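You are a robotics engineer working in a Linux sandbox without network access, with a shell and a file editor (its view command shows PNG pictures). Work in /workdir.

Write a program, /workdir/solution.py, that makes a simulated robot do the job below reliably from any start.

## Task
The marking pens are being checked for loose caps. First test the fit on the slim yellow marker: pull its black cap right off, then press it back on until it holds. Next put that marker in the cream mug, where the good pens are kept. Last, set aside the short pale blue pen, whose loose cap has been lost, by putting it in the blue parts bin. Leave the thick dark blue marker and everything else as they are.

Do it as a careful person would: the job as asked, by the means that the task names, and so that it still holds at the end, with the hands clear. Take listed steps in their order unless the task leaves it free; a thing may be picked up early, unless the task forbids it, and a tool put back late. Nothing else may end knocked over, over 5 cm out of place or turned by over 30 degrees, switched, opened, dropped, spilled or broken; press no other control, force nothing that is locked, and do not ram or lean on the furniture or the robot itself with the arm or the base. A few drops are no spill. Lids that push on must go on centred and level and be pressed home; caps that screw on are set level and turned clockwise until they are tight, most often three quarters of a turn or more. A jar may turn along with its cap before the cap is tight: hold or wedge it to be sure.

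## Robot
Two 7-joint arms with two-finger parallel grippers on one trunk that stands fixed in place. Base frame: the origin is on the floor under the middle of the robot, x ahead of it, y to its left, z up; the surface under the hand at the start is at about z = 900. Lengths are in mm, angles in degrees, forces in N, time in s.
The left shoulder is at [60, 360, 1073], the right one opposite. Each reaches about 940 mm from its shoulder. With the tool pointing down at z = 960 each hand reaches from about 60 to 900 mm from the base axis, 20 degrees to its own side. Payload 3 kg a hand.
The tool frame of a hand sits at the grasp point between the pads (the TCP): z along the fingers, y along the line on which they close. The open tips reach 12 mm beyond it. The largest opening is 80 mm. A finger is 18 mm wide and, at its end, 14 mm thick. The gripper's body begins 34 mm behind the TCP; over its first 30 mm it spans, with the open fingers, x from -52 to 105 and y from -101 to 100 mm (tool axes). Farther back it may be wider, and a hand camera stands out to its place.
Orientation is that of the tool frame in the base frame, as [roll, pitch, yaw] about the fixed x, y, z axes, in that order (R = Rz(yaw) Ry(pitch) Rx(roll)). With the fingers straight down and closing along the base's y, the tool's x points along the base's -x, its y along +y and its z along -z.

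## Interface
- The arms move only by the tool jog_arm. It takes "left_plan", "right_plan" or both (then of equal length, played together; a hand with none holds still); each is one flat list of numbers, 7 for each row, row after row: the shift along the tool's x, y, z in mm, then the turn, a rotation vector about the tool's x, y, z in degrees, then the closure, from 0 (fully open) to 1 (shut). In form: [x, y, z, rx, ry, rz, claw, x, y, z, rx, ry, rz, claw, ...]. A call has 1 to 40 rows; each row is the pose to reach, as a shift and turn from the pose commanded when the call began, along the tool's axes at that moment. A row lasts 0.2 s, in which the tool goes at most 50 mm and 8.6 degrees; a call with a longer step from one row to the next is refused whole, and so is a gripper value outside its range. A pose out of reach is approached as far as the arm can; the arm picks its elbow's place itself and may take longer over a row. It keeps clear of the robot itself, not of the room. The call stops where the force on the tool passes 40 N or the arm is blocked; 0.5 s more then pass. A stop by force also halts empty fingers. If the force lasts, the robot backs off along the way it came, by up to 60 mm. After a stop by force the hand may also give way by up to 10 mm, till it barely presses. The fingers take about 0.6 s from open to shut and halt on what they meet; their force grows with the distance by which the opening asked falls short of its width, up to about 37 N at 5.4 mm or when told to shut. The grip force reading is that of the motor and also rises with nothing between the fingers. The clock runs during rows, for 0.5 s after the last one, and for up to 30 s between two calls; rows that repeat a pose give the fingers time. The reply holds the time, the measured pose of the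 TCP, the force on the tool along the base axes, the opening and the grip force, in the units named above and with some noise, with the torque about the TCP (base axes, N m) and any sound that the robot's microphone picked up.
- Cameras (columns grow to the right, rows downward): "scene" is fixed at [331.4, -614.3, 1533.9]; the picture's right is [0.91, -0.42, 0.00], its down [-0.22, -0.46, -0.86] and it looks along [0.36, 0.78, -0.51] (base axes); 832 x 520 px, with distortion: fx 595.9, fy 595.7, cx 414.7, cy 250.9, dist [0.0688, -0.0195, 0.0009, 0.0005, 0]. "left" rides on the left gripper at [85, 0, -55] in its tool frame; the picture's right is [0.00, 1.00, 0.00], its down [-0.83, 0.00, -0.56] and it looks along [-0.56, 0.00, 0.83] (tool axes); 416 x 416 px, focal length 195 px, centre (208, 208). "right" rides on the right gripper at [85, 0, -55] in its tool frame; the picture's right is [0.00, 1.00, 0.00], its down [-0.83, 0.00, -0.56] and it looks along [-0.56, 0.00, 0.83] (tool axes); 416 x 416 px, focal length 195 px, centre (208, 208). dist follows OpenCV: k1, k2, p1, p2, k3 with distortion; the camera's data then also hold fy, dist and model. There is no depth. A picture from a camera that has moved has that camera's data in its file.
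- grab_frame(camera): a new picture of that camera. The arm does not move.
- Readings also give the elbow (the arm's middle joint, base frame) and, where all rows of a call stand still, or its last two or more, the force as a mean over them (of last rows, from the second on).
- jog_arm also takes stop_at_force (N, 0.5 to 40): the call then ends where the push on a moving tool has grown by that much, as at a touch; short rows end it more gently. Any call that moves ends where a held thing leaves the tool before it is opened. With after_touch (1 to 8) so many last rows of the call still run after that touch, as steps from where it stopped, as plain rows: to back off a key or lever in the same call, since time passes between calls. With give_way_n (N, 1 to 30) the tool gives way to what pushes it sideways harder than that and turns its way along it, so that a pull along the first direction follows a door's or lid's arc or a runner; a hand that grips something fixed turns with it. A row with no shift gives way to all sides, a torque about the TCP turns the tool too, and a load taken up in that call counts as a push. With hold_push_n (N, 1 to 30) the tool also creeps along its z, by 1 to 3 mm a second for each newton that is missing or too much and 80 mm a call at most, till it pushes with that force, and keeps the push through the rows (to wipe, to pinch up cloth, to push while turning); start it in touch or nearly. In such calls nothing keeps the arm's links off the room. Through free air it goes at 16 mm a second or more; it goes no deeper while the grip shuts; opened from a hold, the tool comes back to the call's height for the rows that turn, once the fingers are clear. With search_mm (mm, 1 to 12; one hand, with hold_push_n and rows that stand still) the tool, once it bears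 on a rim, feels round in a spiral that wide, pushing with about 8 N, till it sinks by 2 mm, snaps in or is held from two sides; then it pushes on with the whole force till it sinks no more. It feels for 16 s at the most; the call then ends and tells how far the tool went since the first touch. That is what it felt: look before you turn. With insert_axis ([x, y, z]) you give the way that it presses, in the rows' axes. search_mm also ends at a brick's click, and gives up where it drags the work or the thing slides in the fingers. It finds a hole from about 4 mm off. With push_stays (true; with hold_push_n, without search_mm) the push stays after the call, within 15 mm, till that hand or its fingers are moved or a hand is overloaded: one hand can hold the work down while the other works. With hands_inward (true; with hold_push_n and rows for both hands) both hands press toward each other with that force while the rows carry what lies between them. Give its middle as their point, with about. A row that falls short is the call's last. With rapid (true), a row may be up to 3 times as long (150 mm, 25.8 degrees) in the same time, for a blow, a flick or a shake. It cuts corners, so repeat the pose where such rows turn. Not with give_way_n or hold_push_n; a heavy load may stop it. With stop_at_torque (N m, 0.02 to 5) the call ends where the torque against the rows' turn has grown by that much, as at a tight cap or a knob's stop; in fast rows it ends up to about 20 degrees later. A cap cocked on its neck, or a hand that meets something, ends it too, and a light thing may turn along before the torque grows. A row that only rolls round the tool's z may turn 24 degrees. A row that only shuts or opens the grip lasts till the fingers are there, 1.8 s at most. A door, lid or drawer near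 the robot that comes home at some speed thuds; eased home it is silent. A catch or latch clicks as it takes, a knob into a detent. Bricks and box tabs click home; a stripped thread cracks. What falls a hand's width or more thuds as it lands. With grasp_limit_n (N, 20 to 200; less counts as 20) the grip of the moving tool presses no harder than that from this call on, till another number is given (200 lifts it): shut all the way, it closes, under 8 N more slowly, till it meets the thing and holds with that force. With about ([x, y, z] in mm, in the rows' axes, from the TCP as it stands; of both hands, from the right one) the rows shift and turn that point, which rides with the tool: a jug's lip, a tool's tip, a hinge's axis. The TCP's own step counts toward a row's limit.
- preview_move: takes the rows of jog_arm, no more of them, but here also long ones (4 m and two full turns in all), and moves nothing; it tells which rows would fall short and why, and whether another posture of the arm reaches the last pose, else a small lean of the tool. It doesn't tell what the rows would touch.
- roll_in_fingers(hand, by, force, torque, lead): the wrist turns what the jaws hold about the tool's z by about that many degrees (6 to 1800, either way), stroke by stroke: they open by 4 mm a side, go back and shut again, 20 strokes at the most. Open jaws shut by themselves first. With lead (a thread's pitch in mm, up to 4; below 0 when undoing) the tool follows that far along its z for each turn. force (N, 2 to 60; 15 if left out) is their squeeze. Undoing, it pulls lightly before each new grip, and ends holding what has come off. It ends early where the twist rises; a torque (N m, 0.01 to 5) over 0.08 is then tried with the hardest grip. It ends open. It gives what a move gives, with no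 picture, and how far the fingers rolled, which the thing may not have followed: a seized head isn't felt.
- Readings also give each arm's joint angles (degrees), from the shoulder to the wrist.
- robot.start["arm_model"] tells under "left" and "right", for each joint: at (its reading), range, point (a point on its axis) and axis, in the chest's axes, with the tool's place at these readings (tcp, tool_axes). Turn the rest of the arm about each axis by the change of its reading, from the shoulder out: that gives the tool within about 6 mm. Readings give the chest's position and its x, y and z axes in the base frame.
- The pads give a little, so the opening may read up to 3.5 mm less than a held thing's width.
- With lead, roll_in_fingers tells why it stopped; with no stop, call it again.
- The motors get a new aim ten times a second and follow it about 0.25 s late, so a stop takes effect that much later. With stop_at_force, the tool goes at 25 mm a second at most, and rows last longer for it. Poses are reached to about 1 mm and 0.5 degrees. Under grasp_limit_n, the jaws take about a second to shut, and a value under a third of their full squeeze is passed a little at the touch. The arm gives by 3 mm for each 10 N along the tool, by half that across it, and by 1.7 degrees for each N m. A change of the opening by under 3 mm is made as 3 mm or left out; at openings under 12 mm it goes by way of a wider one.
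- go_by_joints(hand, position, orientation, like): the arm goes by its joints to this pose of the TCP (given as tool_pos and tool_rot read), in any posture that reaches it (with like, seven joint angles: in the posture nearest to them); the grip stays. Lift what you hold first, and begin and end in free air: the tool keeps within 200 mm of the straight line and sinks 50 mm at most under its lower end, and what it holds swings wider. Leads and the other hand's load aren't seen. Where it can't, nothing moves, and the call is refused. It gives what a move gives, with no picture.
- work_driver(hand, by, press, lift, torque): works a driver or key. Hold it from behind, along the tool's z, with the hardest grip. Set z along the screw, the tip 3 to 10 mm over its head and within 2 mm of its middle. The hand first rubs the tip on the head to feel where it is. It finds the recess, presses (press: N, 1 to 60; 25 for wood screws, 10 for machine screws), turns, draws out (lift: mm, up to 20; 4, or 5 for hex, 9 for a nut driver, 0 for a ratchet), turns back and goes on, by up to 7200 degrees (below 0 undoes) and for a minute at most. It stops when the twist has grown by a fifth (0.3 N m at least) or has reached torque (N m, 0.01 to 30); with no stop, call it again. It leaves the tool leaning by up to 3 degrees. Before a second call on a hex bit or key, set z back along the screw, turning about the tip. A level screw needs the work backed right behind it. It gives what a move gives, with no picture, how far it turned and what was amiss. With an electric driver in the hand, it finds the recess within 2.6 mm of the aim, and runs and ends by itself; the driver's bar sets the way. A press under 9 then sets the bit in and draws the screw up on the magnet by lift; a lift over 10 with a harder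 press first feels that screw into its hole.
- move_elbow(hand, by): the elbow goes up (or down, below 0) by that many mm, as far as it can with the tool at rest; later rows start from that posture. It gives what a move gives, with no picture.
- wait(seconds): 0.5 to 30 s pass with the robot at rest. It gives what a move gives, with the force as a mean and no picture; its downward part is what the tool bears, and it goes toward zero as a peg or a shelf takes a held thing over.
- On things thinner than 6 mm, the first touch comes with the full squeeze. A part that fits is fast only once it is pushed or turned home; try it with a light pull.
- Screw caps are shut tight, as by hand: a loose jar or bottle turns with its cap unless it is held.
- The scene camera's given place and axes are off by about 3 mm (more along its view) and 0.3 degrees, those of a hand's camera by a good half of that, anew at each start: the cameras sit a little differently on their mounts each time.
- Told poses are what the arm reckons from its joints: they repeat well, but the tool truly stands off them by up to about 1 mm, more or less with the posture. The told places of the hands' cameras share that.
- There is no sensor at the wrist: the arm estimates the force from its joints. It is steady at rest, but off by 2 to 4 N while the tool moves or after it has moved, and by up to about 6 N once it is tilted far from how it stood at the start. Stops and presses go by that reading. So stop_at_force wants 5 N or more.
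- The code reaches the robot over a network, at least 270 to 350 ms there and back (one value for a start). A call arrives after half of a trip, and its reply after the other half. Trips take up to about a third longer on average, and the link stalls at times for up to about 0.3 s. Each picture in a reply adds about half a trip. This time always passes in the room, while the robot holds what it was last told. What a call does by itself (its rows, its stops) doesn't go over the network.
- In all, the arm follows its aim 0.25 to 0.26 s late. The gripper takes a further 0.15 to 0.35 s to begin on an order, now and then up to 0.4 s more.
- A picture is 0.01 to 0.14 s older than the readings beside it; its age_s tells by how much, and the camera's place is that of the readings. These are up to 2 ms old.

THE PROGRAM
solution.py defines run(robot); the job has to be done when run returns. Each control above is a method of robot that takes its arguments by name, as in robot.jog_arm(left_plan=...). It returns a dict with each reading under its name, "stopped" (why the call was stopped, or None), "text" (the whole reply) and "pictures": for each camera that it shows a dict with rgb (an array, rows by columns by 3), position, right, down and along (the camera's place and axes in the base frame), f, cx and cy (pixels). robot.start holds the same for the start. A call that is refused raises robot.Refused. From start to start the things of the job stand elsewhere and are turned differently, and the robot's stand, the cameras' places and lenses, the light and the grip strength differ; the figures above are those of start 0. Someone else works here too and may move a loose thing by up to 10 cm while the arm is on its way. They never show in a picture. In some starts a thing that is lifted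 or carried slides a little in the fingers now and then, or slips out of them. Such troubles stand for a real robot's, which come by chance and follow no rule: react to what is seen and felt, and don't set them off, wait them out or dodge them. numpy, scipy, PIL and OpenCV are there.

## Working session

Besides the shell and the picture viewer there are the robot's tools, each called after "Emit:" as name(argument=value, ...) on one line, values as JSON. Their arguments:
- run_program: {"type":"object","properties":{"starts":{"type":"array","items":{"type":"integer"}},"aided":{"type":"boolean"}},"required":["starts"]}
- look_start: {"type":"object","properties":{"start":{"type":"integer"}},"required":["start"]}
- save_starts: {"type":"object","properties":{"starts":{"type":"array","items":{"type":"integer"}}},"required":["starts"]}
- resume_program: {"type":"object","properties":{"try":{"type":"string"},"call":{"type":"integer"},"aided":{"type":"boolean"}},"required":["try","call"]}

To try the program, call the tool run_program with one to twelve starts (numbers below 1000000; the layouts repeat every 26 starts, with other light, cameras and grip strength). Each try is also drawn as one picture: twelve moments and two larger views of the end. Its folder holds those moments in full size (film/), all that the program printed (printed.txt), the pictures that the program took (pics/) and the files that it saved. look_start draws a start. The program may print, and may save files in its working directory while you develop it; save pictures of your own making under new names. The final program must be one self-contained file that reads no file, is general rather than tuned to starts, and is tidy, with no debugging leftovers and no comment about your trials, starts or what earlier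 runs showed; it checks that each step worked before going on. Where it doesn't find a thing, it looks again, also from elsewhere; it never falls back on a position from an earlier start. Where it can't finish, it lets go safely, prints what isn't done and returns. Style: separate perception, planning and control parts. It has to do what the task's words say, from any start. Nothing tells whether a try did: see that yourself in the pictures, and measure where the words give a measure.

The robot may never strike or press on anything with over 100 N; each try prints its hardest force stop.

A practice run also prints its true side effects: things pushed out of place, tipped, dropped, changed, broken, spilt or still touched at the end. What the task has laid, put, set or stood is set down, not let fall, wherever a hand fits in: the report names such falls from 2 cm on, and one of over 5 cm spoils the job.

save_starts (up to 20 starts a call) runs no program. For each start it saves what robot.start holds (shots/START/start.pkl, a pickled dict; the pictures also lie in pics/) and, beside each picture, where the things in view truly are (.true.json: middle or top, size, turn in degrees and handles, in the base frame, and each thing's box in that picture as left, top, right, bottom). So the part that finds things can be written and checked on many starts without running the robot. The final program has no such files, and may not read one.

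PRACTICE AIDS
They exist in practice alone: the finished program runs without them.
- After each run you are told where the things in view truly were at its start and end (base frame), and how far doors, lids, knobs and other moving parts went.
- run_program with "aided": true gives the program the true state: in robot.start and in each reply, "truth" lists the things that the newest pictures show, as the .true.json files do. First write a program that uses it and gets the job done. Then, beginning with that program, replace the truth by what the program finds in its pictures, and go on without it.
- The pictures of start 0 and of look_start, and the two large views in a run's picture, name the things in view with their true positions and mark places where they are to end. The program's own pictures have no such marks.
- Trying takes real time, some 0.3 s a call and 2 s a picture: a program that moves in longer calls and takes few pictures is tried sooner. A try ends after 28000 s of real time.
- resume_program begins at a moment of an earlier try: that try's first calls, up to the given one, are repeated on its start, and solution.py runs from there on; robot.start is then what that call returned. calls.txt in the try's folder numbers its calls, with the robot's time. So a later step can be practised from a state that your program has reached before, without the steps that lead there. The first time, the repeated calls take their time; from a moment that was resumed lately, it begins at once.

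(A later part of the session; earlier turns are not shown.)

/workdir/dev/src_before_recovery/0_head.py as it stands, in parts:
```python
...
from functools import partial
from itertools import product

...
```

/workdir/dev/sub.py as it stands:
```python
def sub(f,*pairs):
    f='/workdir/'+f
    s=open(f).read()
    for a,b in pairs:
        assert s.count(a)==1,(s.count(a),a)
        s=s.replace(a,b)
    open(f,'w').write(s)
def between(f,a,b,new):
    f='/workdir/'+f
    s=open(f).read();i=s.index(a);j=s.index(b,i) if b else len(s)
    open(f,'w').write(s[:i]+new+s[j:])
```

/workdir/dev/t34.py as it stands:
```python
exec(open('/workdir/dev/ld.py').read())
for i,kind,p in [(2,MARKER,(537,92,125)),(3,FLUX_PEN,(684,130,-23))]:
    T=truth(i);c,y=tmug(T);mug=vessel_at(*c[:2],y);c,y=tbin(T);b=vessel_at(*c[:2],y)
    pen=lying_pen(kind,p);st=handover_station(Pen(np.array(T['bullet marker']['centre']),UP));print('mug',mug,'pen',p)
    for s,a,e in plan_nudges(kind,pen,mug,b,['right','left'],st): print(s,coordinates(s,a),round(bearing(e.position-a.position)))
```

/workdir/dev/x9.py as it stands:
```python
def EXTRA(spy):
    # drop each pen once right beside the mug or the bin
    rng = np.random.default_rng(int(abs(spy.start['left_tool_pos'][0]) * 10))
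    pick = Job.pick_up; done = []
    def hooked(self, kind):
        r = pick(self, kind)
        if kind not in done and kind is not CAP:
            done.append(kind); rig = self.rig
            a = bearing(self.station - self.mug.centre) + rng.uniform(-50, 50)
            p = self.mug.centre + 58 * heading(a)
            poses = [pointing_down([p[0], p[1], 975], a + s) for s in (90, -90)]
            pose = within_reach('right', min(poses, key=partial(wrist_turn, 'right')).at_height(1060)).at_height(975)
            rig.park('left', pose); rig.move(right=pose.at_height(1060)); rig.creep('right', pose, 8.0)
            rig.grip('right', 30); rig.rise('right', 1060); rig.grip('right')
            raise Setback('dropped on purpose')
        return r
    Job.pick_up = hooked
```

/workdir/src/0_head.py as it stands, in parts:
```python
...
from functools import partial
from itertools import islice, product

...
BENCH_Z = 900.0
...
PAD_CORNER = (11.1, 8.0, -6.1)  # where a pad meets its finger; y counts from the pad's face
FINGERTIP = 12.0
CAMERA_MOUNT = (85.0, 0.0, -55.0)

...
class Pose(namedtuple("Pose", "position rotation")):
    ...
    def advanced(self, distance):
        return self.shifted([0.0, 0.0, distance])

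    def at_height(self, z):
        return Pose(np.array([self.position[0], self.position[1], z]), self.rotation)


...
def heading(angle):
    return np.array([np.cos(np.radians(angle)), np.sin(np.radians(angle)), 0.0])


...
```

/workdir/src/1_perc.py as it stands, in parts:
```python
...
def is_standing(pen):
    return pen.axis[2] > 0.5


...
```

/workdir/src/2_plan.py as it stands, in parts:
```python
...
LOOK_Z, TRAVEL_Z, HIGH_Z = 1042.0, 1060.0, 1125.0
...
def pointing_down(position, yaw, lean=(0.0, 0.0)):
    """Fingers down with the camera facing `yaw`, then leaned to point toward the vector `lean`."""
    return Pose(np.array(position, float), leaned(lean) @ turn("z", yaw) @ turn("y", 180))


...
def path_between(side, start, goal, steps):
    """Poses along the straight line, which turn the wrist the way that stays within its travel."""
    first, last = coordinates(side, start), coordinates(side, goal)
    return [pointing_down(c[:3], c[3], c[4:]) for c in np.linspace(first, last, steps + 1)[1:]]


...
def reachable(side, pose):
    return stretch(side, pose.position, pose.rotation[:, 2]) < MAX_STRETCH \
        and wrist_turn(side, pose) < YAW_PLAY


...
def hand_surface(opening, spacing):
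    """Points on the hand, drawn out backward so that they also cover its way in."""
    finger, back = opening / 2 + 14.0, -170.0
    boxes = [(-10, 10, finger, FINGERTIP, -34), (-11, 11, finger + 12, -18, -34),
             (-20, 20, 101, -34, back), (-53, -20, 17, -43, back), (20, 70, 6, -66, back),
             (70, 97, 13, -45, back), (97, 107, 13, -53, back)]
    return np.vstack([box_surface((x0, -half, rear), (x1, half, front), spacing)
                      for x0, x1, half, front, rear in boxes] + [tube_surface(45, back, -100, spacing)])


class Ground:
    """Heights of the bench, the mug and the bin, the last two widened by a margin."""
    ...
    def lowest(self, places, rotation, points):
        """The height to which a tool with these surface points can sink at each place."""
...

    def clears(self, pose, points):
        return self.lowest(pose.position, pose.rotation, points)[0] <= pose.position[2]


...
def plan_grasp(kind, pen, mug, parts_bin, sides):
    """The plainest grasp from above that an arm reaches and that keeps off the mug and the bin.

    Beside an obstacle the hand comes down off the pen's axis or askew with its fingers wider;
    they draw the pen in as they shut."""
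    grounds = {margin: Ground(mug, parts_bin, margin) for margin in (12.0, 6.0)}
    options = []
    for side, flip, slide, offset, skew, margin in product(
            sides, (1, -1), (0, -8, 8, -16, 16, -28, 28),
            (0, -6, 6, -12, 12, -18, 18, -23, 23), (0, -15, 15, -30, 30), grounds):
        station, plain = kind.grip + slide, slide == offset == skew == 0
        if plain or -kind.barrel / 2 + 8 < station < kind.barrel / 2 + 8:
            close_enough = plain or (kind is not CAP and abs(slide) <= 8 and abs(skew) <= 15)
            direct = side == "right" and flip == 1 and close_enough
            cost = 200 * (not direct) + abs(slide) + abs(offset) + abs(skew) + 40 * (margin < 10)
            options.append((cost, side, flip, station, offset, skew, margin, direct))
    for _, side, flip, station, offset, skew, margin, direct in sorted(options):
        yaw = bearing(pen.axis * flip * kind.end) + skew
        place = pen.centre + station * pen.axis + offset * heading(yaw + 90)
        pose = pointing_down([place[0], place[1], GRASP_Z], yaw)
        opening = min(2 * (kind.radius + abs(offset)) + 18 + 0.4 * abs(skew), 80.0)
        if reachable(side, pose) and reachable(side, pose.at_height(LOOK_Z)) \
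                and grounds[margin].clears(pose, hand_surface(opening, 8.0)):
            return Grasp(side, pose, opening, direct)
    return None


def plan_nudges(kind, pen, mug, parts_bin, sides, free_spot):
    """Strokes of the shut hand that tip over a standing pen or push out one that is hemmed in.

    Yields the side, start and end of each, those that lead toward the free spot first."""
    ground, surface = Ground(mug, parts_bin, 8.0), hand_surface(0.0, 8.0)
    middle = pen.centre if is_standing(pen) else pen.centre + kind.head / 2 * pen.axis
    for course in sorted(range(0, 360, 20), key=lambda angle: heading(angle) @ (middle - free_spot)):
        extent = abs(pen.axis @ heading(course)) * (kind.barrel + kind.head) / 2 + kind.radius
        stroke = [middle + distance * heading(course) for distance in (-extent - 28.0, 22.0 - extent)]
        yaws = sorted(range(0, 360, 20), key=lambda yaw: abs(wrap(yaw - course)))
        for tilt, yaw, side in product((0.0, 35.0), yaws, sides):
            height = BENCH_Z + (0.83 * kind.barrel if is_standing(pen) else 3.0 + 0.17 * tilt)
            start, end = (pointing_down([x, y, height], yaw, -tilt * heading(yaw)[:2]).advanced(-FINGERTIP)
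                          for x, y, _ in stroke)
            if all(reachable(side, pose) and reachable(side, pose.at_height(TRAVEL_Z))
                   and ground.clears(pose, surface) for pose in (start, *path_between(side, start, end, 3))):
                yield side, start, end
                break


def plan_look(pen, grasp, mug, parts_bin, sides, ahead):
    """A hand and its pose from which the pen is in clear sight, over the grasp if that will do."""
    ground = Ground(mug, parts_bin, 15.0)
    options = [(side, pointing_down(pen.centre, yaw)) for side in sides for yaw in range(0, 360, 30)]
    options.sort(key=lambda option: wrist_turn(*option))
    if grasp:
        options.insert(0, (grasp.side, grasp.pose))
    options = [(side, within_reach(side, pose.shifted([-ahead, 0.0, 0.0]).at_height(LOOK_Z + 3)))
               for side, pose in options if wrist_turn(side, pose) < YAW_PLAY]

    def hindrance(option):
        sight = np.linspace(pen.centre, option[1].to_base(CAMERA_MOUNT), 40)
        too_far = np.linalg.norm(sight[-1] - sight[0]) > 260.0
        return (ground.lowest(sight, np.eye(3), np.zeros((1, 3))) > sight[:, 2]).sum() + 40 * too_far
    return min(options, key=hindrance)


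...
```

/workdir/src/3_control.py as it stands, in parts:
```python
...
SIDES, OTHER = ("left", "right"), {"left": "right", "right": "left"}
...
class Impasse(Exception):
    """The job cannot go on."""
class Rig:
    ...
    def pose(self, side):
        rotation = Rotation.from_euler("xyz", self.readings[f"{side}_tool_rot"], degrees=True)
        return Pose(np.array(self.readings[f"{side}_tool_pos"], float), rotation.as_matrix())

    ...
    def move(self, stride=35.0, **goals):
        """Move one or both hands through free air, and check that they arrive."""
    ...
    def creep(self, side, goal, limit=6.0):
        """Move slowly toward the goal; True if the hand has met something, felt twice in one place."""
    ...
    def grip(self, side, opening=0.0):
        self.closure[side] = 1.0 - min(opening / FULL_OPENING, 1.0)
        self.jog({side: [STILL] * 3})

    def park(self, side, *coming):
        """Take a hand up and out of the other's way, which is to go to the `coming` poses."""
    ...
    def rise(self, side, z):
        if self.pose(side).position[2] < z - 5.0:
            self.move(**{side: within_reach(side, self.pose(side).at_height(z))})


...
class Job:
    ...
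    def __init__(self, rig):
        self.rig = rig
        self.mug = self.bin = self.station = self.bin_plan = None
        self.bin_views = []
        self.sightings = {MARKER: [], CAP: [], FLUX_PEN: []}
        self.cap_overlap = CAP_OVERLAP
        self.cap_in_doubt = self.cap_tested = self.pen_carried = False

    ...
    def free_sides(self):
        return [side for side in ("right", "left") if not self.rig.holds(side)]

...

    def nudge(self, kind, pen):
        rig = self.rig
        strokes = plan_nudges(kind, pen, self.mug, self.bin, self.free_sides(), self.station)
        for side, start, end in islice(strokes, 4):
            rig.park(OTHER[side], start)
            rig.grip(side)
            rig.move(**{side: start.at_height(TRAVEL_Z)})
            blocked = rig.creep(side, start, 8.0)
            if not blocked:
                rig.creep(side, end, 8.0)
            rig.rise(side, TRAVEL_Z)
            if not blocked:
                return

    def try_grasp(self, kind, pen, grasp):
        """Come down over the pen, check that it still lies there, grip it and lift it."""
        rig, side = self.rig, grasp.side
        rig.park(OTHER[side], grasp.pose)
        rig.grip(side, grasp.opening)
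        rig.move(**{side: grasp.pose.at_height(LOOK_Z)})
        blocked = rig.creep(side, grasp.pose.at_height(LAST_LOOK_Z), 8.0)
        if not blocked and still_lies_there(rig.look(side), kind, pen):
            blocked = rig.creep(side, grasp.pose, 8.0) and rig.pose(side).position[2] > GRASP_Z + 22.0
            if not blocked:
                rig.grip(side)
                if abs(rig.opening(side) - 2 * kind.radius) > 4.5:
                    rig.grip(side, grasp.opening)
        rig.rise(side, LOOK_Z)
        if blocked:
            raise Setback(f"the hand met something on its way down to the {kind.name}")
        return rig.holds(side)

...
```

```bash
cd /workdir; cat src/1_perc.py
```

```text
# ======================================================================================
# Perception
# ======================================================================================

class View:
    """One picture, undistorted and white-balanced, with a mask of what the hand leaves free."""

    def __init__(self, picture, hand=None, gains=None, mount_error=(0.0, 0.0, 0.0)):
        self.axes = np.array([picture["right"], picture["down"], picture["along"]], float)
        self.position = np.array(picture["position"], float) + np.asarray(mount_error) @ self.axes
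        self.hand = hand
        self.focal = np.array([picture["f"], picture.get("fy", picture["f"])], float)
        self.middle = np.array([picture["cx"], picture["cy"]], float) - 0.5
        rgb = np.ascontiguousarray(picture["rgb"][:, :, :3])
        if "dist" in picture:
            matrix = np.array([[self.focal[0], 0, self.middle[0]],
                               [0, self.focal[1], self.middle[1]], [0, 0, 1]])
            rgb = cv2.undistort(rgb, matrix, np.array(picture["dist"], float))
        rgb = cv2.GaussianBlur(rgb.astype(np.float32), (0, 0), 0.7)
        self.free = (rgb.max(axis=2) > 0).astype(np.float32)
        if hand is not None:
            self._hide_hand()
        bench = self._bench_colour(rgb)
        self.gains = bench.mean() / bench * [0.98, 1.0, 1.02] if gains is None else gains
        self.rgb = (rgb * self.gains).astype(np.float32)
        self.value = self.rgb.max(axis=2)
        self.bench_level = float(bench.mean())
        self._maps = {}

    def _hide_hand(self):
        gap = self.hand.opening / 2 - 1.5
        parts = [corners((-30, -150, -50), (22, 150, -32))]
        for side in (1, -1):
            tip = corners((-11, gap, -14), (11, gap + 18, 15)) * [1, side, 1]
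            root = corners((-13, gap + 9, -36), (13, gap + 34, -19)) * [1, side, 1]
            parts.append(np.vstack([tip, root]))
        for part in parts:
            pixels = np.round(self.project(self.hand.pose.to_base(part))).astype(np.int32)
            cv2.fillConvexPoly(self.free, cv2.convexHull(pixels), 0.0)
        self.free[max(pixels[:, 1].max(), 0):] = 0.0

    def without(self, *shapes):
        """A copy in which the convex outlines of these sets of points count as hidden."""
        view = copy(self)
        view.free = self.free.copy()
        for points in shapes:
            ahead = points[(points - self.position) @ self.axes[2] > 30.0]
            if len(ahead):
                pixels = np.round(self.project(ahead)).astype(np.int32)
                cv2.fillConvexPoly(view.free, cv2.convexHull(pixels), 0.0)
        return view

    def _bench_colour(self, rgb):
        rows, columns = np.nonzero(self.free[::4, ::4])
        colours = rgb[::4, ::4][rows, columns]
        on_bench = in_work_area(self.on_level(np.c_[columns, rows] * 4.0, BENCH_Z))
        on_bench &= np.ptp(colours, axis=1) < 0.45 * colours.max(axis=1)
        colours = colours[on_bench] if on_bench.sum() > 200 else colours
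        level = colours.mean(axis=1)
        low, high = np.percentile(level, [15, 65])
        return np.maximum(np.median(colours[(level >= low) & (level <= high)], axis=0), 1.0)

    def project(self, points):
        seen = (np.asarray(points) - self.position) @ self.axes.T
        pixels = seen[..., :2] / np.maximum(seen[..., 2:], 1e-3) * self.focal + self.middle
        return np.clip(pixels, -3000.0, 3000.0)

    def on_level(self, pixels, z):
        rays = np.c_[(pixels - self.middle) / self.focal, np.ones(len(pixels))] @ self.axes
        return self.position + rays * ((z - self.position[2]) / np.minimum(rays[:, 2:], -1e-3))

    @staticmethod
    def sample(image, pixels):
        grid = np.ascontiguousarray(pixels, np.float32).reshape(-1, 1, 2)
        values = np.concatenate([cv2.remap(image, grid[i:i + 30000], None, cv2.INTER_LINEAR)
                                 for i in range(0, len(grid), 30000)])
        return values.reshape(pixels.shape[:-1] + image.shape[2:])

    def at(self, image, points):
        return self.sample(image, self.project(points))

    def likeness(self, colour):
        """How well each pixel fits the named colour, from 0 to 1."""
        if colour not in self._maps:
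            self._maps[colour] = self._rate(colour).astype(np.float32)
        return self._maps[colour]

    def _rate(self, colour):
        red, green, blue = np.moveaxis(self.rgb / (self.value[..., None] + 4.0), 2, 0)
        level = self.value / self.bench_level
        if colour == "yellow":
            strength = (np.minimum(red, green) - blue) * self.value
            return ramp(strength, 12, 75) * ramp(green - red, -0.2, -0.1) * ramp(green - red, 0.3, 0.2) \
                * ramp(np.minimum(red, green) - blue, 0.15, 0.3)
        if colour == "pale":
            return ramp(level, 1.3, 2.3) * ramp(red - blue, 0.25, 0.12)
        if colour == "black":  # as dark as the bench, but without its blue tinge
            warmth = np.log((self.rgb[..., 0] + 8.0) / (self.rgb[..., 2] + 8.0))
            around = cv2.medianBlur(np.clip(400 * warmth + 128, 0, 255).astype(np.uint8), 71)
            excess = cv2.GaussianBlur(warmth - (around - 128.0) / 400, (0, 0), 0.8)
            halo = ramp(cv2.dilate(excess, np.ones((7, 7))), 0.26, 0.36)
            return ramp(excess, 0.015, 0.065) * (1.0 - halo) * ramp(level, 3.0, 2.2)
        if colour == "green":
            return ramp(green - red, 0.12, 0.22) * ramp(green - blue, 0.08, 0.16) * ramp(level, 0.5, 0.8)
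        if colour == "blue":
            return ramp(blue - red, 0.28, 0.5) * ramp(green - red, 0.02, 0.1)
        return ramp(red - blue, 0.05, 0.15) * ramp(red - blue, 0.56, 0.44) \
            * ramp(red - green, 0.17, 0.11) * ramp(level, 0.8, 1.3)

    def outline_contrast(self, colour, points, reach=1.5):
        """Colour just inside the points' convex outline less that just outside, and the share seen."""
        hull = cv2.convexHull(self.project(points).astype(np.float32))[:, 0]
        ring = np.vstack([hull, hull[:1]])
        run = np.r_[0.0, np.cumsum(np.linalg.norm(np.diff(ring, axis=0), axis=1))]
        if len(hull) < 3 or run[-1] < 8:
            return 0.0, 0.0
        stations = (np.arange(120) + 0.5) * run[-1] / 120
        side = np.minimum(np.searchsorted(run, stations) - 1, len(hull) - 1)
        along = np.diff(ring, axis=0)[side] / np.maximum(np.diff(run)[side, None], 1e-6)
        edge = ring[side] + along * (stations - run[side])[:, None]
        outward = along[:, ::-1] * [1, -1]
        pixels = edge + np.array([-1, -0.4, 0.4, 1])[:, None, None] * reach * outward
        seen = self.sample(self.free, pixels).min(axis=0)
        contrast = np.array([0.5, 0.5, -0.5, -0.5]) @ self.sample(self.likeness(colour), pixels)
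        return float((contrast * seen).mean()), float(seen.mean())


def find_mount_error(view):
    """How far a hand camera is off its told place, along its own axes, from its own two pads."""
    x, y, z = PAD_CORNER
    reach = np.linspace(2.0, 15.0, 10)[:, None]
    edges = [([x, y, z] + reach * [0, 0, 1], np.array([0.0, 0.8, 0.0])),
             ([x, y, z] + reach * [-1, 0, 0], np.array([0.0, 0.6, -0.6]))]
    pad, finger = (np.vstack([(line + sign * across + [0, view.hand.opening / 2, 0]) * [1, side, 1]
                              for line, across in edges for side in (1, -1)]) for sign in (-1, 1))
    pad, finger = view.hand.pose.to_base(pad), view.hand.pose.to_base(finger)
    shade = np.log(view.value + 25.0)

    def score(error):
        shift = np.asarray(error) @ view.axes
        return float((view.at(shade, finger - shift) - view.at(shade, pad - shift)).mean())
    start = max(product(np.arange(-6.0, 6.1, 1.5), repeat=3), key=score)
    error, contrast = climb(score, start, [0.75] * 3, 4)
    return error if contrast > 0.2 else np.zeros(3)


def in_work_area(points):
    (x0, x1), (y0, y1) = WORK_AREA
    return (points[..., 0] > x0) & (points[..., 0] < x1) & (points[..., 1] > y0) & (points[..., 1] < y1)


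def fit_outline(views, colour, shape, start, steps, reaches=(6.0, 3.0, 1.5)):
    """Move shape(parameters) until its outline lies on the colour's edge in all views.

    Returns the parameters and the mean contrast along the visible outline."""
    best, steps = np.array(start, float), np.array(steps, float)
    for reach in reaches:
        def score(parameters):
            points = shape(parameters)
            return sum(view.outline_contrast(colour, points, reach)[0] for view in views)
        best, _ = climb(score, best, steps * reach, 3)
    contrast, seen = np.sum([view.outline_contrast(colour, shape(best), 3.0) for view in views], axis=0)
    return best, contrast / max(seen, 0.7)


# ---- pens ----

def barrel_points(kind, pen, tapered=True):
    half, radius = kind.barrel / 2, kind.radius
    tail = radius - (3.0 if tapered else 1.0)
    rings = np.vstack([circle(tail, -half), circle(radius, 6 - half), circle(radius, half)])
    side = unit(np.cross(pen.axis, [0.3, 0.2, 1.0]))
    return pen.centre + rings @ np.array([side, np.cross(pen.axis, side), pen.axis])


def lying_pen(kind, parameters):
    return Pen(np.array([parameters[0], parameters[1], BENCH_Z + kind.radius]), heading(parameters[2]))


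def standing_pen(kind, parameters):
    return Pen(np.array([parameters[0], parameters[1], BENCH_Z + kind.barrel / 2]), UP)


def is_standing(pen):
    return pen.axis[2] > 0.5


def fit_lying_pen(view, kind, pen, tapered=True, reaches=(3.0, 1.5)):
    pixel = np.linalg.norm(pen.centre - view.position) / view.focal[0]
    best, quality = fit_outline([view], kind.colour,
                                lambda p: barrel_points(kind, lying_pen(kind, p), tapered),
                                [pen.centre[0], pen.centre[1], bearing(pen.axis)],
                                [0.6 * pixel, 0.6 * pixel, 1.2 * pixel], reaches)
    return lying_pen(kind, best), quality


def fit_standing_pen(view, kind, foot):
    pixel = np.linalg.norm(foot - view.position) / view.focal[0]
    best, quality = fit_outline([view], kind.colour,
                                lambda p: barrel_points(kind, standing_pen(kind, p)),
                                foot[:2], [0.6 * pixel] * 2, (3.0, 1.5))
    return standing_pen(kind, best), quality


def crosswise(view, pen):
    return unit(np.cross(pen.axis, pen.centre - view.position)) if is_standing(pen) \
        else np.cross(UP, pen.axis)


def head_evidence(view, kind, pen):
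    """How much the strip ahead of the barrel, where the cap or nib is, differs from the bench."""
    across = crosswise(view, pen)
    stations = pen.centre + np.outer(kind.barrel / 2 + np.linspace(4, kind.head - 2, 14), pen.axis)
    strip = stations[:, None] + np.outer(np.linspace(-0.45, 0.45, 5) * kind.radius, across)
    beside = stations[:, None] + np.outer([-22, -18, -15, 15, 18, 22], across)
    bench = np.median(view.at(view.value, beside)) + 5.0
    difference = np.log((view.at(view.value, strip) + 5.0) / bench)
    return float((np.minimum(np.abs(difference), 0.7) * view.at(view.free, strip)).mean())


def cap_match(view, cap):
    """From 0 to 1: whether this is a dark, glossy thing on plain bench, and not the pale pen's head."""
    axes = np.array([cap.axis, crosswise(view, cap)])
    grid = np.array(list(product(np.linspace(-1, 1, 9), repeat=2)))
    body = view.at(view.value, cap.centre + (grid * [14.0, 7.5]) @ axes)
    ring = view.at(view.value, cap.centre + (circle(1.0, 0.0, 32)[:, :2] * [30.0, 21.0]) @ axes)
    bench = np.median(ring) + 1.0
    plain = (np.abs(np.log((ring + 1.0) / bench)) < 0.45).mean()
    nearby = np.vstack([circle(radius, BENCH_Z + FLUX_PEN.radius, 32) for radius in (20, 25, 30)])
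    pale = view.at(view.likeness("pale"), nearby + cap.centre * [1, 1, 0]).mean()
    return float(ramp(plain, 0.6, 0.85) * ramp(pale, 0.1, 0.05) * ramp(body.std() / bench, 0.05, 0.09)
                 * ramp(abs(np.log(bench / view.bench_level)), 0.9, 0.7)
                 * ramp(np.percentile(body, 15) / bench, 1.02, 0.92))


def colour_match(view, kind, pen):
    """From 0 to 1; low for look-alikes such as a sponge's side, a display, a label or a lilac cap."""
    if kind is CAP:
        return cap_match(view, pen)
    grid = np.array(list(product(np.linspace(-1, 1, 15), np.linspace(-1, 1, 7))))
    axes = np.array([pen.axis, crosswise(view, pen)])
    around = pen.centre + (grid * [0.5 * kind.barrel + 14, kind.radius + 10]) @ axes
    if kind.colour == "yellow":
        return float(ramp(view.at(view.likeness("green"), around).mean(), 0.1, 0.03))
    body = pen.centre + (grid * [0.45 * kind.barrel, 0.7 * kind.radius]) @ axes
    red, green, blue = view.at(view.rgb, body).mean(axis=0)
    bluish = (2 * blue - red - green) / (blue + 1.0)
    tip = pen.centre + np.outer(kind.barrel / 2 + np.linspace(0.55, 1.1, 8) * kind.head, pen.axis)
    tip_colours = view.at(view.rgb, tip)
    brass = ramp((tip_colours[:, 0] - tip_colours[:, 2]).max() / view.bench_level, 0.15, 0.4)
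    match = brass * ramp(bluish, -0.14, -0.08)
    if not is_standing(pen):
        match = max(match, ramp(bluish, -0.05, 0.05))
    blue_around = view.at(view.likeness("blue"), around).mean()
    return float(match * ramp(bluish, 0.45, 0.3) * ramp(blue_around, 0.14, 0.06))


def read_as_lying(view, kind, guess):
    pen, _ = fit_lying_pen(view, kind, guess, tapered=False)
    reverse = Pen(pen.centre, -pen.axis)
    if head_evidence(view, kind, reverse) > head_evidence(view, kind, pen):
        pen = reverse
    return fit_lying_pen(view, kind, pen, reaches=(1.5,))


def read_as_standing(view, kind, outline):
    nearest = outline[np.linalg.norm(outline - view.position, axis=1).argmin()]
    foot = nearest + kind.radius * heading(bearing(nearest - view.position))
    return fit_standing_pen(view, kind, foot)


def find_pens(view, kind):
    """Pens of this kind that lie or stand on the bench, as (quality, pen), the best first."""
    mask = ((view.likeness(kind.colour) > 0.5) & (view.free > 0.5)).astype(np.uint8)
    mask = cv2.morphologyEx(mask, cv2.MORPH_CLOSE, np.ones((5, 5), np.uint8))
    found = []
    for contour in cv2.findContours(mask, cv2.RETR_EXTERNAL, cv2.CHAIN_APPROX_NONE)[0]:
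        outline = view.on_level(contour[:, 0].astype(float), BENCH_Z + kind.radius)
        middle, size, angle = cv2.minAreaRect(outline[:, :2].astype(np.float32))
        length, width = max(size) / kind.barrel, min(size) / kind.radius
        if len(contour) < 14 or not (in_work_area(np.array(middle)) and 0.4 < length < 2.6
                                     and 0.8 < width < 3.8):
            continue
        fits = [read_as_standing(view, kind, outline)]
        if 0.7 < length < 1.6 or kind is CAP:
            guess = lying_pen(kind, [*middle, angle if size[0] > size[1] else angle + 90])
            fits.append(read_as_lying(view, kind, guess))
        pen, quality = max(fits, key=lambda fit: fit[1])
        quality *= colour_match(view, kind, pen)
        if quality > (0.5 if is_standing(pen) else 0.35):
            found.append((quality, pen))
    return sorted(found, key=lambda item: -item[0])


def find_pens_close_by(view, kind):
    return [pen for quality, pen in find_pens(view, kind) if quality > (0.6 if kind is CAP else 0.5)]


def still_lies_there(view, kind, pen):
    """Whether a view from just above the pen shows it where it was measured."""
    seen, quality = fit_lying_pen(view, kind, pen)
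    shift = seen.centre - pen.centre
    return quality > 0.3 and abs(shift @ np.cross(UP, pen.axis)) < 6.0 and abs(shift @ pen.axis) < 14.0


def is_same_place(kind, pen, other):
    """Whether two sightings agree; a cap looks alike either way round."""
    alignment = abs(pen.axis @ other.axis) if kind is CAP else pen.axis @ other.axis
    return np.linalg.norm(pen.centre - other.centre) < (10 if is_standing(pen) else 30) and alignment > 0.9


def locate_pen(views, kind, misses):
    """Places of the pen, the best supported first; outlying ones have to show in two views.

    Places that have twice been among the misses are left out."""
    sightings = [(quality, pen) for view in views for quality, pen in find_pens(view, kind)
                 if sum(np.linalg.norm(pen.centre - miss) < 25 for miss in misses) < 2]

    def support(item):
        return [quality for quality, other in sightings
                if np.linalg.norm(other.centre - item[1].centre) < 15]
    places = []
    for item in sorted(sightings, key=lambda item: item[0] + sum(support(item)), reverse=True):
        pen = item[1]
        plausible = len(support(item)) > 1 or np.linalg.norm(pen.centre - SHARED_MIDDLE) < SHARED_RADIUS
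        if plausible and all(np.linalg.norm(pen.centre - other.centre) > 25 for other in places):
            places.append(pen)
    return places


def is_uncapped(view, marker):
    """Whether the marker shows its white neck."""
    grid = np.array(list(product(MARKER.barrel / 2 + np.linspace(6, 13, 8), np.linspace(-3.5, 3.5, 5))))
    neck = view.at(view.value, marker.centre + grid @ [marker.axis, crosswise(view, marker)])
    return np.percentile(neck, 35) > 1.6 * view.bench_level


def mouth_area(view, cap):
    """The dark area, in square mm, of the end that would be the cap's mouth; its top is smaller."""
    grid = np.array(list(product(np.arange(-11.0, 11.5), np.arange(-20.0, 20.5))))
    end = cap.centre - CAP.barrel / 2 * cap.axis + grid @ [crosswise(view, cap), UP]
    bench = np.median(view.at(view.value, cap.centre + circle(30.0, -CAP.radius)))
    return float(ramp(view.at(view.value, end) / bench, 0.4, 0.15).sum())


# ---- mug and bin ----

MUG_SHAPE = np.vstack([circle(MUG_RADIUS, MUG_RIM_Z, 36), circle(MUG_RADIUS - 1.5, BENCH_Z + 8, 36),
                       circle(MUG_RADIUS - 5, BENCH_Z, 36)])
MUG_HANDLE = np.array([[52, 0, 979], [62, 0, 976], [69, 0, 967], [72, 0, 955], [69, 0, 943],
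                       [62, 0, 934], [52, 0, 929]], float)
BIN_SHAPE = np.vstack([corners((-x, -y, z), (x, y, z)) for x, y, z in (
    (BIN_HALF_LENGTH, BIN_HALF_WIDTH - 4, BIN_RIM_Z), (BIN_HALF_LENGTH - 4, BIN_HALF_WIDTH, BIN_RIM_Z),
    (BIN_HALF_LENGTH - 4, BIN_HALF_WIDTH - 8, BENCH_Z), (BIN_HALF_LENGTH - 8, BIN_HALF_WIDTH - 4, BENCH_Z))])


def placed(points, vessel):
    return points @ turn("z", vessel.yaw).T + [vessel.centre[0], vessel.centre[1], 0.0]


def vessel_at(x, y, yaw=0.0):
    return Vessel(np.array([x, y, BENCH_Z]), float(yaw))


def without_vessels(view, mug, parts_bin):
    """The view less the mug and the bin, whose colours would merge with a pen that lies by them."""
    return view.without(placed(MUG_SHAPE * [1.06, 1.06, 1.0], mug), placed(BIN_SHAPE, parts_bin))


def filled_places(views, colour, radius, top, count):
    """Places on the bench where an upright cylinder would have this colour in most views."""
    x, y = np.meshgrid(np.arange(*WORK_AREA[0], 10.0), np.arange(*WORK_AREA[1], 10.0), indexing="ij")
    inside = np.vstack([circle(radius, z, 7) for z in np.linspace(BENCH_Z + 12, top - 8, 3)])
    points = np.stack([x, y, 0 * x], axis=-1)[:, :, None] + inside
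    votes = np.zeros(x.shape)
    for view in views:
        seen = view.at(view.free, points)
        filled = (view.at(view.likeness(colour), points) * seen + 0.35 * (1 - seen)).mean(axis=2)
        votes += np.log(filled + 0.08)
    peaks = np.argwhere(votes == maximum_filter(votes, 7))
    peaks = sorted(map(tuple, peaks), key=lambda peak: -votes[peak])[:count]
    return [(x[peak], y[peak]) for peak in peaks]


def handle_yaw(views, centre):
    def evidence(yaw):
        total = 0.0
        for view in views:
            body = cv2.convexHull(view.project(placed(MUG_SHAPE, Vessel(centre, 0))).astype(np.float32))
            pixels = view.project(placed(MUG_HANDLE, Vessel(centre, yaw)))
            clear = [cv2.pointPolygonTest(body, (float(u), float(v)), True) < -1.5 for u, v in pixels]
            match = view.sample(view.likeness("cream"), pixels) * \
                ramp(view.sample(view.value, pixels) / view.bench_level, 1.3, 1.9)
            total += ((match - 0.5) * view.sample(view.free, pixels) * clear).sum()
        return total
    return float(max(np.arange(-180, 180, 4.0), key=evidence))


def fit_mug(views, centre, reaches=(6.0, 3.0, 1.5)):
    best, quality = fit_outline(views, "cream", lambda p: MUG_SHAPE + [p[0], p[1], 0.0],
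                                centre[:2], [1.5, 1.5], reaches)
    return np.array([best[0], best[1], BENCH_Z]), quality


def find_mug(views):
    fits = [fit_mug(views, place) for place in filled_places(views, "cream", 28, MUG_RIM_Z, 6)]
    centre, quality = max(fits, key=lambda fit: fit[1])
    return Vessel(centre, handle_yaw(views, centre)) if quality > 0.3 else None


def bin_faces():
    length, width = BIN_HALF_LENGTH - 2, BIN_HALF_WIDTH - 2
    return [corners((-length, side, BENCH_Z), (length, side, BIN_RIM_Z)) for side in (-width, width)] + [
        corners((length, -width, BENCH_Z), (length, width, BIN_RIM_Z)),
        corners((-length, -width, BENCH_Z), (-length, width, BIN_LIP_Z)),
        corners((-length, -width, BENCH_Z), (length, width, BENCH_Z))]


def front_evidence(view, vessel):
    """How well the picture agrees with this end being the low, labelled front."""
    def paint(image, points, value):
        pixels = np.round(view.project(placed(points, vessel))).astype(np.int32)
        cv2.fillConvexPoly(image, cv2.convexHull(pixels), value)
    gaps = np.zeros(view.free.shape, np.float32)
    paint(gaps, BIN_SHAPE, 1.0)
    gaps = cv2.erode(gaps, np.ones((5, 5), np.uint8))
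    for face in bin_faces():
        paint(gaps, face, 0.0)
    if (view.position - vessel.centre) @ heading(vessel.yaw) < -BIN_HALF_LENGTH:
        paint(gaps, corners((-116, -45, 938), (-116, 45, 962)), 1.0)
    return float((gaps * view.free * (0.5 - view.likeness("blue"))).sum())


def fit_bin(views, start, reaches=(6.0, 3.0, 1.5)):
    best, quality = fit_outline(views, "blue", lambda p: placed(BIN_SHAPE, vessel_at(*p)),
                                start, [1.5, 1.5, 1.0], reaches)
    return vessel_at(*best), quality


def orient_bin(views, vessel):
    return max((vessel, Vessel(vessel.centre, wrap(vessel.yaw + 180))),
               key=lambda option: sum(front_evidence(view, option) for view in views))


def find_bin(views):
    fits = [fit_bin(views, (x, y, yaw), (14.0, 6.0))
            for x, y in filled_places(views, "blue", 55, BIN_RIM_Z, 2) for yaw in (0, 45, 90, 135)]
    vessel, _ = max(fits, key=lambda fit: fit[1])
    vessel, quality = fit_bin(views, (*vessel.centre[:2], vessel.yaw))
    return orient_bin(views, vessel) if quality > 0.3 else None


def follow_bin(views, known):
    """The bin near its known place, from which it may have been shifted but not turned round."""
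    places = [known.centre[:2], *filled_places(views, "blue", 55, BIN_RIM_Z, 2)]
    fits = [fit_bin(views, (*places[0], known.yaw))]
    fits += [fit_bin(views, (*place, known.yaw), (14.0, 6.0, 3.0, 1.5)) for place in places]
    vessel, quality = max(fits, key=lambda fit: fit[1] + 0.03 * (fit is fits[0]))
    return vessel if quality > 0.3 else None


def displacement(before, after):
    """How far a vessel's corners have moved at most."""
    swing = np.radians(abs(wrap(after.yaw - before.yaw))) * BIN_HALF_LENGTH
    return float(np.linalg.norm(after.centre - before.centre) + swing)


# ---- checks ----

def area_of(view, image, outline):
    """The area, in pixels, that a likeness image covers within the outline of these points."""
    inside = np.zeros(view.free.shape, np.float32)
    cv2.fillConvexPoly(inside, cv2.convexHull(np.round(view.project(outline)).astype(np.int32)), 1.0)
    return float((image * inside * view.free).sum())


def barrel_in_hand(view):
    """Whether a yellow barrel sticks out ahead of the fingers."""
    points = np.array(list(product([0.0], np.linspace(-4, 4, 5), np.linspace(25, 70, 10))))
    return view.at(view.likeness("yellow"), view.hand.pose.to_base(points)).mean() > 0.4


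def marker_in_mug(view, mug):
    """Whether the cream inside of the mug shows a yellow barrel or a black cap."""
    red, green, blue = np.moveaxis(view.rgb / (view.value[..., None] + 4.0), 2, 0)
    yellow = ramp(np.minimum(red, green) - blue, 0.4, 0.5) * ramp(green - red, -0.25, -0.15)
    dark = ramp(view.value / view.bench_level, 0.8, 0.6)
    mouth = placed(circle(MUG_RADIUS - 7, MUG_RIM_Z), mug)
    return area_of(view, np.maximum(yellow, dark), mouth) > 120


def pen_in_bin(view, parts_bin):
    """Whether a narrow patch in the bin is much paler than the blue right round it."""
    length, width = BIN_HALF_LENGTH - 8, BIN_HALF_WIDTH - 8
    floor = corners((-length, -width, BIN_FLOOR_Z), (length, width, BIN_FLOOR_Z + 20))
    paler = cv2.morphologyEx(np.log(view.rgb[..., 0] + 10.0), cv2.MORPH_TOPHAT, np.ones((27, 27)))
    return area_of(view, ramp(paler, 0.55, 0.75), placed(floor, parts_bin)) > 150


def bare_spot(views, mug, near):
    """The emptiest patch of bench near a given place."""
    patch = np.vstack([circle(radius, BENCH_Z) for radius in range(8, 90, 8)])
    marks = [view.free * np.maximum(np.abs(np.log((view.value + 1) / view.bench_level)) > 0.5,
                                    view.likeness("black") > 0.7) for view in views]

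    def clutter(spot):
        marked = sum(view.at(mark, patch + spot) for view, mark in zip(views, marks))
        seen = sum(view.at(view.free, patch + spot) for view in views)
        return ((marked + 0.01) / (seen + 0.02)).mean() + np.linalg.norm(spot - near) / 8000 \
            + ramp(np.linalg.norm((mug.centre - spot)[:2]), 210, 140)
    return min((near + [x, y, 0.0] for x in range(-90, 41, 15) for y in range(-120, 61, 15)), key=clutter)
```

```bash
cd /workdir; python3 - <<'E'
import sys; sys.path.insert(0,'dev')
from sub import *
sub('src/2_plan.py',
("if plain or -kind.barrel / 2 + 8 < station < kind.barrel / 2 + 8:","if plain or 13 - kind.barrel / 2 < station < kind.barrel / 2 - 2:"),
("""    for course in sorted(range(0, 360, 20), key=lambda angle: heading(angle) @ (middle - free_spot)):
        extent = abs(pen.axis @ heading(course)) * (kind.barrel + kind.head) / 2 + kind.radius
        stroke = [middle + distance * heading(course) for distance in (-extent - 28.0, 22.0 - extent)]
""","""    extents = np.array([(kind.barrel + kind.head) / 2, kind.radius]) + FINGER_THICKNESS
    for course in sorted(range(0, 360, 20), key=lambda angle: heading(angle) @ (middle - free_spot)):
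        if ground.under(middle + 25.0 * heading(course))[0] > BENCH_Z:
            continue
        shares = np.abs([pen.axis @ heading(course), np.linalg.norm(np.cross(pen.axis, heading(course)))])
        contact = (extents / np.maximum(shares, 0.1)).min()
        stroke = [middle + (distance - contact) * heading(course) for distance in (-14.0, 36.0)]
"""),
("""    def clears(self, pose, points):""","""    def under(self, places):
        return self.lowest(places, np.eye(3), np.zeros((1, 3)))

    def clears(self, pose, points):"""),
("(ground.lowest(sight, np.eye(3), np.zeros((1, 3))) > sight[:, 2])","(ground.under(sight) > sight[:, 2])"),
("finger, back = opening / 2 + 14.0, -170.0","finger, back = opening / 2 + FINGER_THICKNESS, -170.0"),
)
sub('src/0_head.py',("FINGERTIP = 12.0\n","FINGERTIP, FINGER_THICKNESS = 12.0, 14.0\n"),("from itertools import islice, product","from itertools import product"))
between('src/3_control.py',"    def nudge(self, kind, pen):","    def try_grasp(","""    def nudge(self, kind, pen):
        \"\"\"Push the pen toward where a hand can get at it, by a stroke that has not yet been tried.\"\"\"
        rig = self.rig
        for side, start, end in plan_nudges(kind, pen, self.mug, self.bin, self.free_sides(), self.station):
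            if any(np.linalg.norm(start.position - earlier) < 5.0 for earlier in self.stroke_starts):
                continue
            self.stroke_starts.append(start.position)
            rig.park(OTHER[side], start)
            rig.grip(side)
            rig.move(**{side: start.at_height(TRAVEL_Z)})
            blocked = rig.creep(side, start, 8.0)
            if not blocked:
                rig.creep(side, end, 8.0)
            rig.rise(side, TRAVEL_Z)
            if not blocked:
                return
        raise Impasse(f"the {kind.name} is hemmed in")

""")
sub('src/3_control.py',("        self.bin_views = []\n        self.sightings","        self.bin_views, self.stroke_starts = [], []\n        self.sightings"))
E
grep -n islice src/*; python3 dev/t34.py; awk 'length>110{print FILENAME": "FNR}' src/*; ./mk.sh dev/wrap.py dev/x9.py
```

```text
mug Vessel(centre=array([557.3, 134.4, 900. ]), yaw=172.0) pen (537, 92, 125)
mug Vessel(centre=array([679.6, 181.7, 900. ]), yaw=98.0) pen (684, 130, -23)
```

```bash
cd /workdir; python3 - <<'E'
import sys; sys.path.insert(0,'dev')
from sub import *
between('src/2_plan.py',"def plan_nudges(","def plan_look(",'''def strokes_against(kind, pen, free_spot):
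    """Start and end of the fingertips' strokes against the pen's middle, then against its ends.

    Those that lead toward the free spot come first."""
    half = 0.0 if is_standing(pen) else (kind.barrel + kind.head) / 2
    middle = pen.centre + (half > 0) * kind.head / 2 * pen.axis
    courses = sorted(map(heading, range(0, 360, 20)), key=lambda course: course @ (middle - free_spot))
    for share, course in product((0.0, -0.7, 0.7), courses):
        line = middle + share * half * pen.axis - np.outer(np.arange(0.0, 150.0, 2.0), course)
        nearest = middle + np.outer(np.clip((line - middle) @ pen.axis, -half, half), pen.axis)
        start = line[np.argmax(np.linalg.norm(line - nearest, axis=1) > kind.radius + 22.0)]
        yield start, start + 44.0 * course, line[0] + 25.0 * course


def plan_nudges(kind, pen, mug, parts_bin, sides, free_spot):
    """Side, start and end of the shut hand's moves that tip a standing pen or free a hemmed-in one."""
    ground, outlines = Ground(mug, parts_bin, 8.0), Ground(mug, parts_bin, 1.0)
    surface = hand_surface(0.0, 8.0)
    for first, last, pushed_to in strokes_against(kind, pen, free_spot):
        if outlines.under(pushed_to)[0] > BENCH_Z:
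            continue
        yaws = sorted(range(0, 360, 20), key=lambda yaw: -heading(yaw) @ (last - first))
        for tilt, yaw, side in product((0.0, 35.0), yaws, sides):
            height = BENCH_Z + (0.83 * kind.barrel if is_standing(pen) else 3.0 + 0.17 * tilt)
            start, end = (pointing_down([x, y, height], yaw, -tilt * heading(yaw)[:2]).advanced(-FINGERTIP)
                          for x, y, _ in (first, last))
            if all(reachable(side, pose) and reachable(side, pose.at_height(TRAVEL_Z))
                   and ground.clears(pose, surface) for pose in (start, *path_between(side, start, end, 3))):
                yield side, start, end
                break


''')
sub('src/2_plan.py',("""    \"\"\"Start and end of the fingertips' strokes against the pen's middle, then against its ends.

    Those that lead toward the free spot come first.\"\"\"""","""    \"\"\"Strokes of the fingertips against the pen's middle, then its ends, first toward the free spot.

    Yields the start and end of each, and the place to which it pushes that part of the pen.\"\"\""""))
E
time python3 dev/t34.py; awk 'length>110{print FILENAME": "FNR}' src/*; ./mk.sh dev/wrap.py dev/x9.py
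```

```text
mug Vessel(centre=array([557.3, 134.4, 900. ]), yaw=172.0) pen (537, 92, 125)
left [ 564.1   30.3  918.8 -120.    17.5   30.3] 120
right [492.6  90.5 918.8 240.   17.5  30.3] -20
left [ 507.6   71.2  918.8 -100.     6.1   34.5] 0
left [ 585.1   56.8  918.8 -100.     6.1   34.5] 160
left [ 580.9   41.6  918.8 -100.     6.1   34.5] 140
left [ 566.4   32.2  918.8 -120.    17.5   30.3] 120
left [ 560.8   30.1  918.8 -120.    17.5   30.3] 120
mug Vessel(centre=array([679.6, 181.7, 900. ]), yaw=98.0) pen (684, 130, -23)
real	0m7.454s
user	0m7.225s
sys	0m0.300s
```

Emit:
run_program(starts=[2,4,9], aided=true)

```text
start 2: the program ran to its end; ended at 889 s after 364 calls; force stops 0; side effects: none; picture: runs/032_start2/film.png
truly, at the start (base frame, mm): bullet marker middle [610.0, 18.0, 908.0], turned -90.0 degrees; mug middle [539.0, 137.0, 947.0], turned 172.0 degrees; flux pen middle [532.0, -129.0, 910.0], turned -67.0 degrees; parts bin middle [817.0, 103.0, 962.0], turned -97.0 degrees; spray bottle trigger middle [883.0, 460.0, 1125.0], turned to -0.0 degrees (shut 0.0, open 20.0); paint marker cap middle [555.0, 273.0, 912.0], turned -136.0 degrees; paint marker middle [517.0, 249.0, 912.0], turned -91.0 degrees; aluminium block middle [610.0, -340.0, 915.0], turned -90.0 degrees; kitchen scale tare button middle [664.0, -235.0, 919.0], slid to -0.0 (shut 0.0, open 2.0); sanding block middle [780.0, 270.0, 915.0], turned -85.0 degrees
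truly, at the end (base frame, mm): bullet marker middle [558.0, 141.0, 951.0], turned -16.0 degrees; mug middle [542.0, 141.0, 947.0], turned 175.0 degrees; flux pen middle [607.0, 86.0, 910.0], turned -98.0 degrees; parts bin middle [817.0, 103.0, 962.0], turned -97.0 degrees; bullet marker cap middle [558.0, 141.0, 986.0], turned -18.0 degrees; paint marker middle [517.0, 249.0, 912.0], turned -91.0 degrees; paint marker cap middle [555.0, 273.0, 912.0], turned -136.0 degrees
truly, parts that move: spray bottle trigger turns from 0 (shut) to 20 (open) degrees: -0 at the start, -0 to -0 on the way, -0 at the end; kitchen scale tare button slides from 0 (shut) to 2 (open) mm: -0 at the start, -0 to -0 on the way, -0 at the end; desk fan vanes turns from 0 (shut) to 180 (open) degrees: 0 at the start, 0 to 0 on the way, 0 at the end
Setback: dropped on purpose.
Setback: dropped on purpose.
Stopping, because the pale blue pen is hemmed in.
Not done: put the pale blue pen in the bin.
time 888.5 pics 92

start 4: the program ran to its end; ended at 230 s after 122 calls; force stops 0; side effects: glue stick was dropped, not set down; flux pen was let fall 7 cm into its place; picture: runs/032_start4/film.png
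truly, at the start (base frame, mm): bullet marker middle [610.0, -32.0, 908.0], turned -90.0 degrees; mug middle [646.0, 110.0, 947.0], turned -85.0 degrees; flux pen middle [532.0, -179.0, 910.0], turned -67.0 degrees; parts bin middle [837.0, -3.0, 962.0], turned -77.0 degrees; aluminium block middle [610.0, -390.0, 915.0], turned -90.0 degrees; kitchen scale tare button middle [664.0, -285.0, 919.0], slid to -0.0 (shut 0.0, open 2.0); paint marker cap middle [555.0, 223.0, 912.0], turned -136.0 degrees; paint marker middle [517.0, 199.0, 912.0], turned -91.0 degrees; kitchen scale middle [750.0, -230.0, 909.0], turned -90.0 degrees; spray bottle trigger middle [883.0, 410.0, 1125.0], turned to -0.0 degrees (shut 0.0, open 20.0)
truly, at the end (base frame, mm): bullet marker middle [645.0, 131.0, 951.0], turned -161.0 degrees; mug middle [646.0, 110.0, 947.0], turned -85.0 degrees; flux pen middle [730.0, 86.0, 910.0], turned -88.0 degrees; parts bin middle [837.0, -3.0, 962.0], turned -77.0 degrees; bullet marker cap middle [645.0, 131.0, 986.0], turned -161.0 degrees; paint marker cap middle [555.0, 223.0, 912.0], turned -136.0 degrees; paint marker middle [517.0, 199.0, 912.0], turned -91.0 degrees; spray bottle trigger middle [883.0, 410.0, 1125.0], turned to -0.0 degrees (shut 0.0, open 20.0); guide rail middle [580.0, 550.0, 907.0], turned -90.0 degrees; sponge middle [750.0, 380.0, 916.0]; desk fan vanes middle [787.0, 614.0, 1165.0], turned to 0.0 degrees (shut 0.0, open 180.0)
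truly, parts that move: kitchen scale tare button slides from 0 (shut) to 2 (open) mm: -0 at the start, -0 to -0 on the way, -0 at the end; spray bottle trigger turns from 0 (shut) to 20 (open) degrees: -0 at the start, -0 to -0 on the way, -0 at the end; desk fan vanes turns from 0 (shut) to 180 (open) degrees: 0 at the start, 0 to 0 on the way, 0 at the end
Setback: dropped on purpose.
Setback: dropped on purpose.
Stopping, because the pale blue pen is nowhere to be seen.
Not done: put the pale blue pen in the bin.
time 229.9 pics 38

start 9: the program ran to its end; ended at 747 s after 295 calls; force stops 0; side effects: glue stick was dropped, not set down; flux pen was let fall 7 cm into its place; picture: runs/032_start9/film.png
truly, at the start (base frame, mm): bullet marker middle [660.0, -32.0, 908.0], turned -90.0 degrees; mug middle [617.0, 81.0, 947.0], turned -15.0 degrees; flux pen middle [582.0, -179.0, 910.0], turned -67.0 degrees; parts bin middle [885.0, 10.0, 962.0], turned -111.0 degrees; kitchen scale tare button middle [714.0, -285.0, 919.0], slid to -0.0 (shut 0.0, open 2.0); aluminium block middle [660.0, -390.0, 915.0], turned -90.0 degrees; kitchen scale middle [800.0, -230.0, 909.0], turned -90.0 degrees; paint marker middle [567.0, 199.0, 912.0], turned -91.0 degrees
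truly, at the end (base frame, mm): bullet marker middle [598.0, 99.0, 951.0], turned -51.0 degrees; mug middle [615.0, 90.0, 947.0], turned -19.0 degrees; flux pen middle [612.0, 46.0, 910.0], turned 80.0 degrees; parts bin middle [885.0, 10.0, 962.0], turned -111.0 degrees; bullet marker cap middle [598.0, 99.0, 986.0], turned -51.0 degrees; paint marker middle [567.0, 199.0, 912.0], turned -91.0 degrees; paint marker cap middle [605.0, 223.0, 912.0], turned -136.0 degrees
truly, parts that move: kitchen scale tare button slides from 0 (shut) to 2 (open) mm: -0 at the start, -0 to -0 on the way, -0 at the end; desk fan vanes turns from 0 (shut) to 180 (open) degrees: 0 at the start, 0 to 0 on the way, 0 at the end
Setback: dropped on purpose.
Setback: dropped on purpose.
Stopping, because the pale blue pen is hemmed in.
Not done: put the pale blue pen in the bin.
time 747.0 pics 77
```

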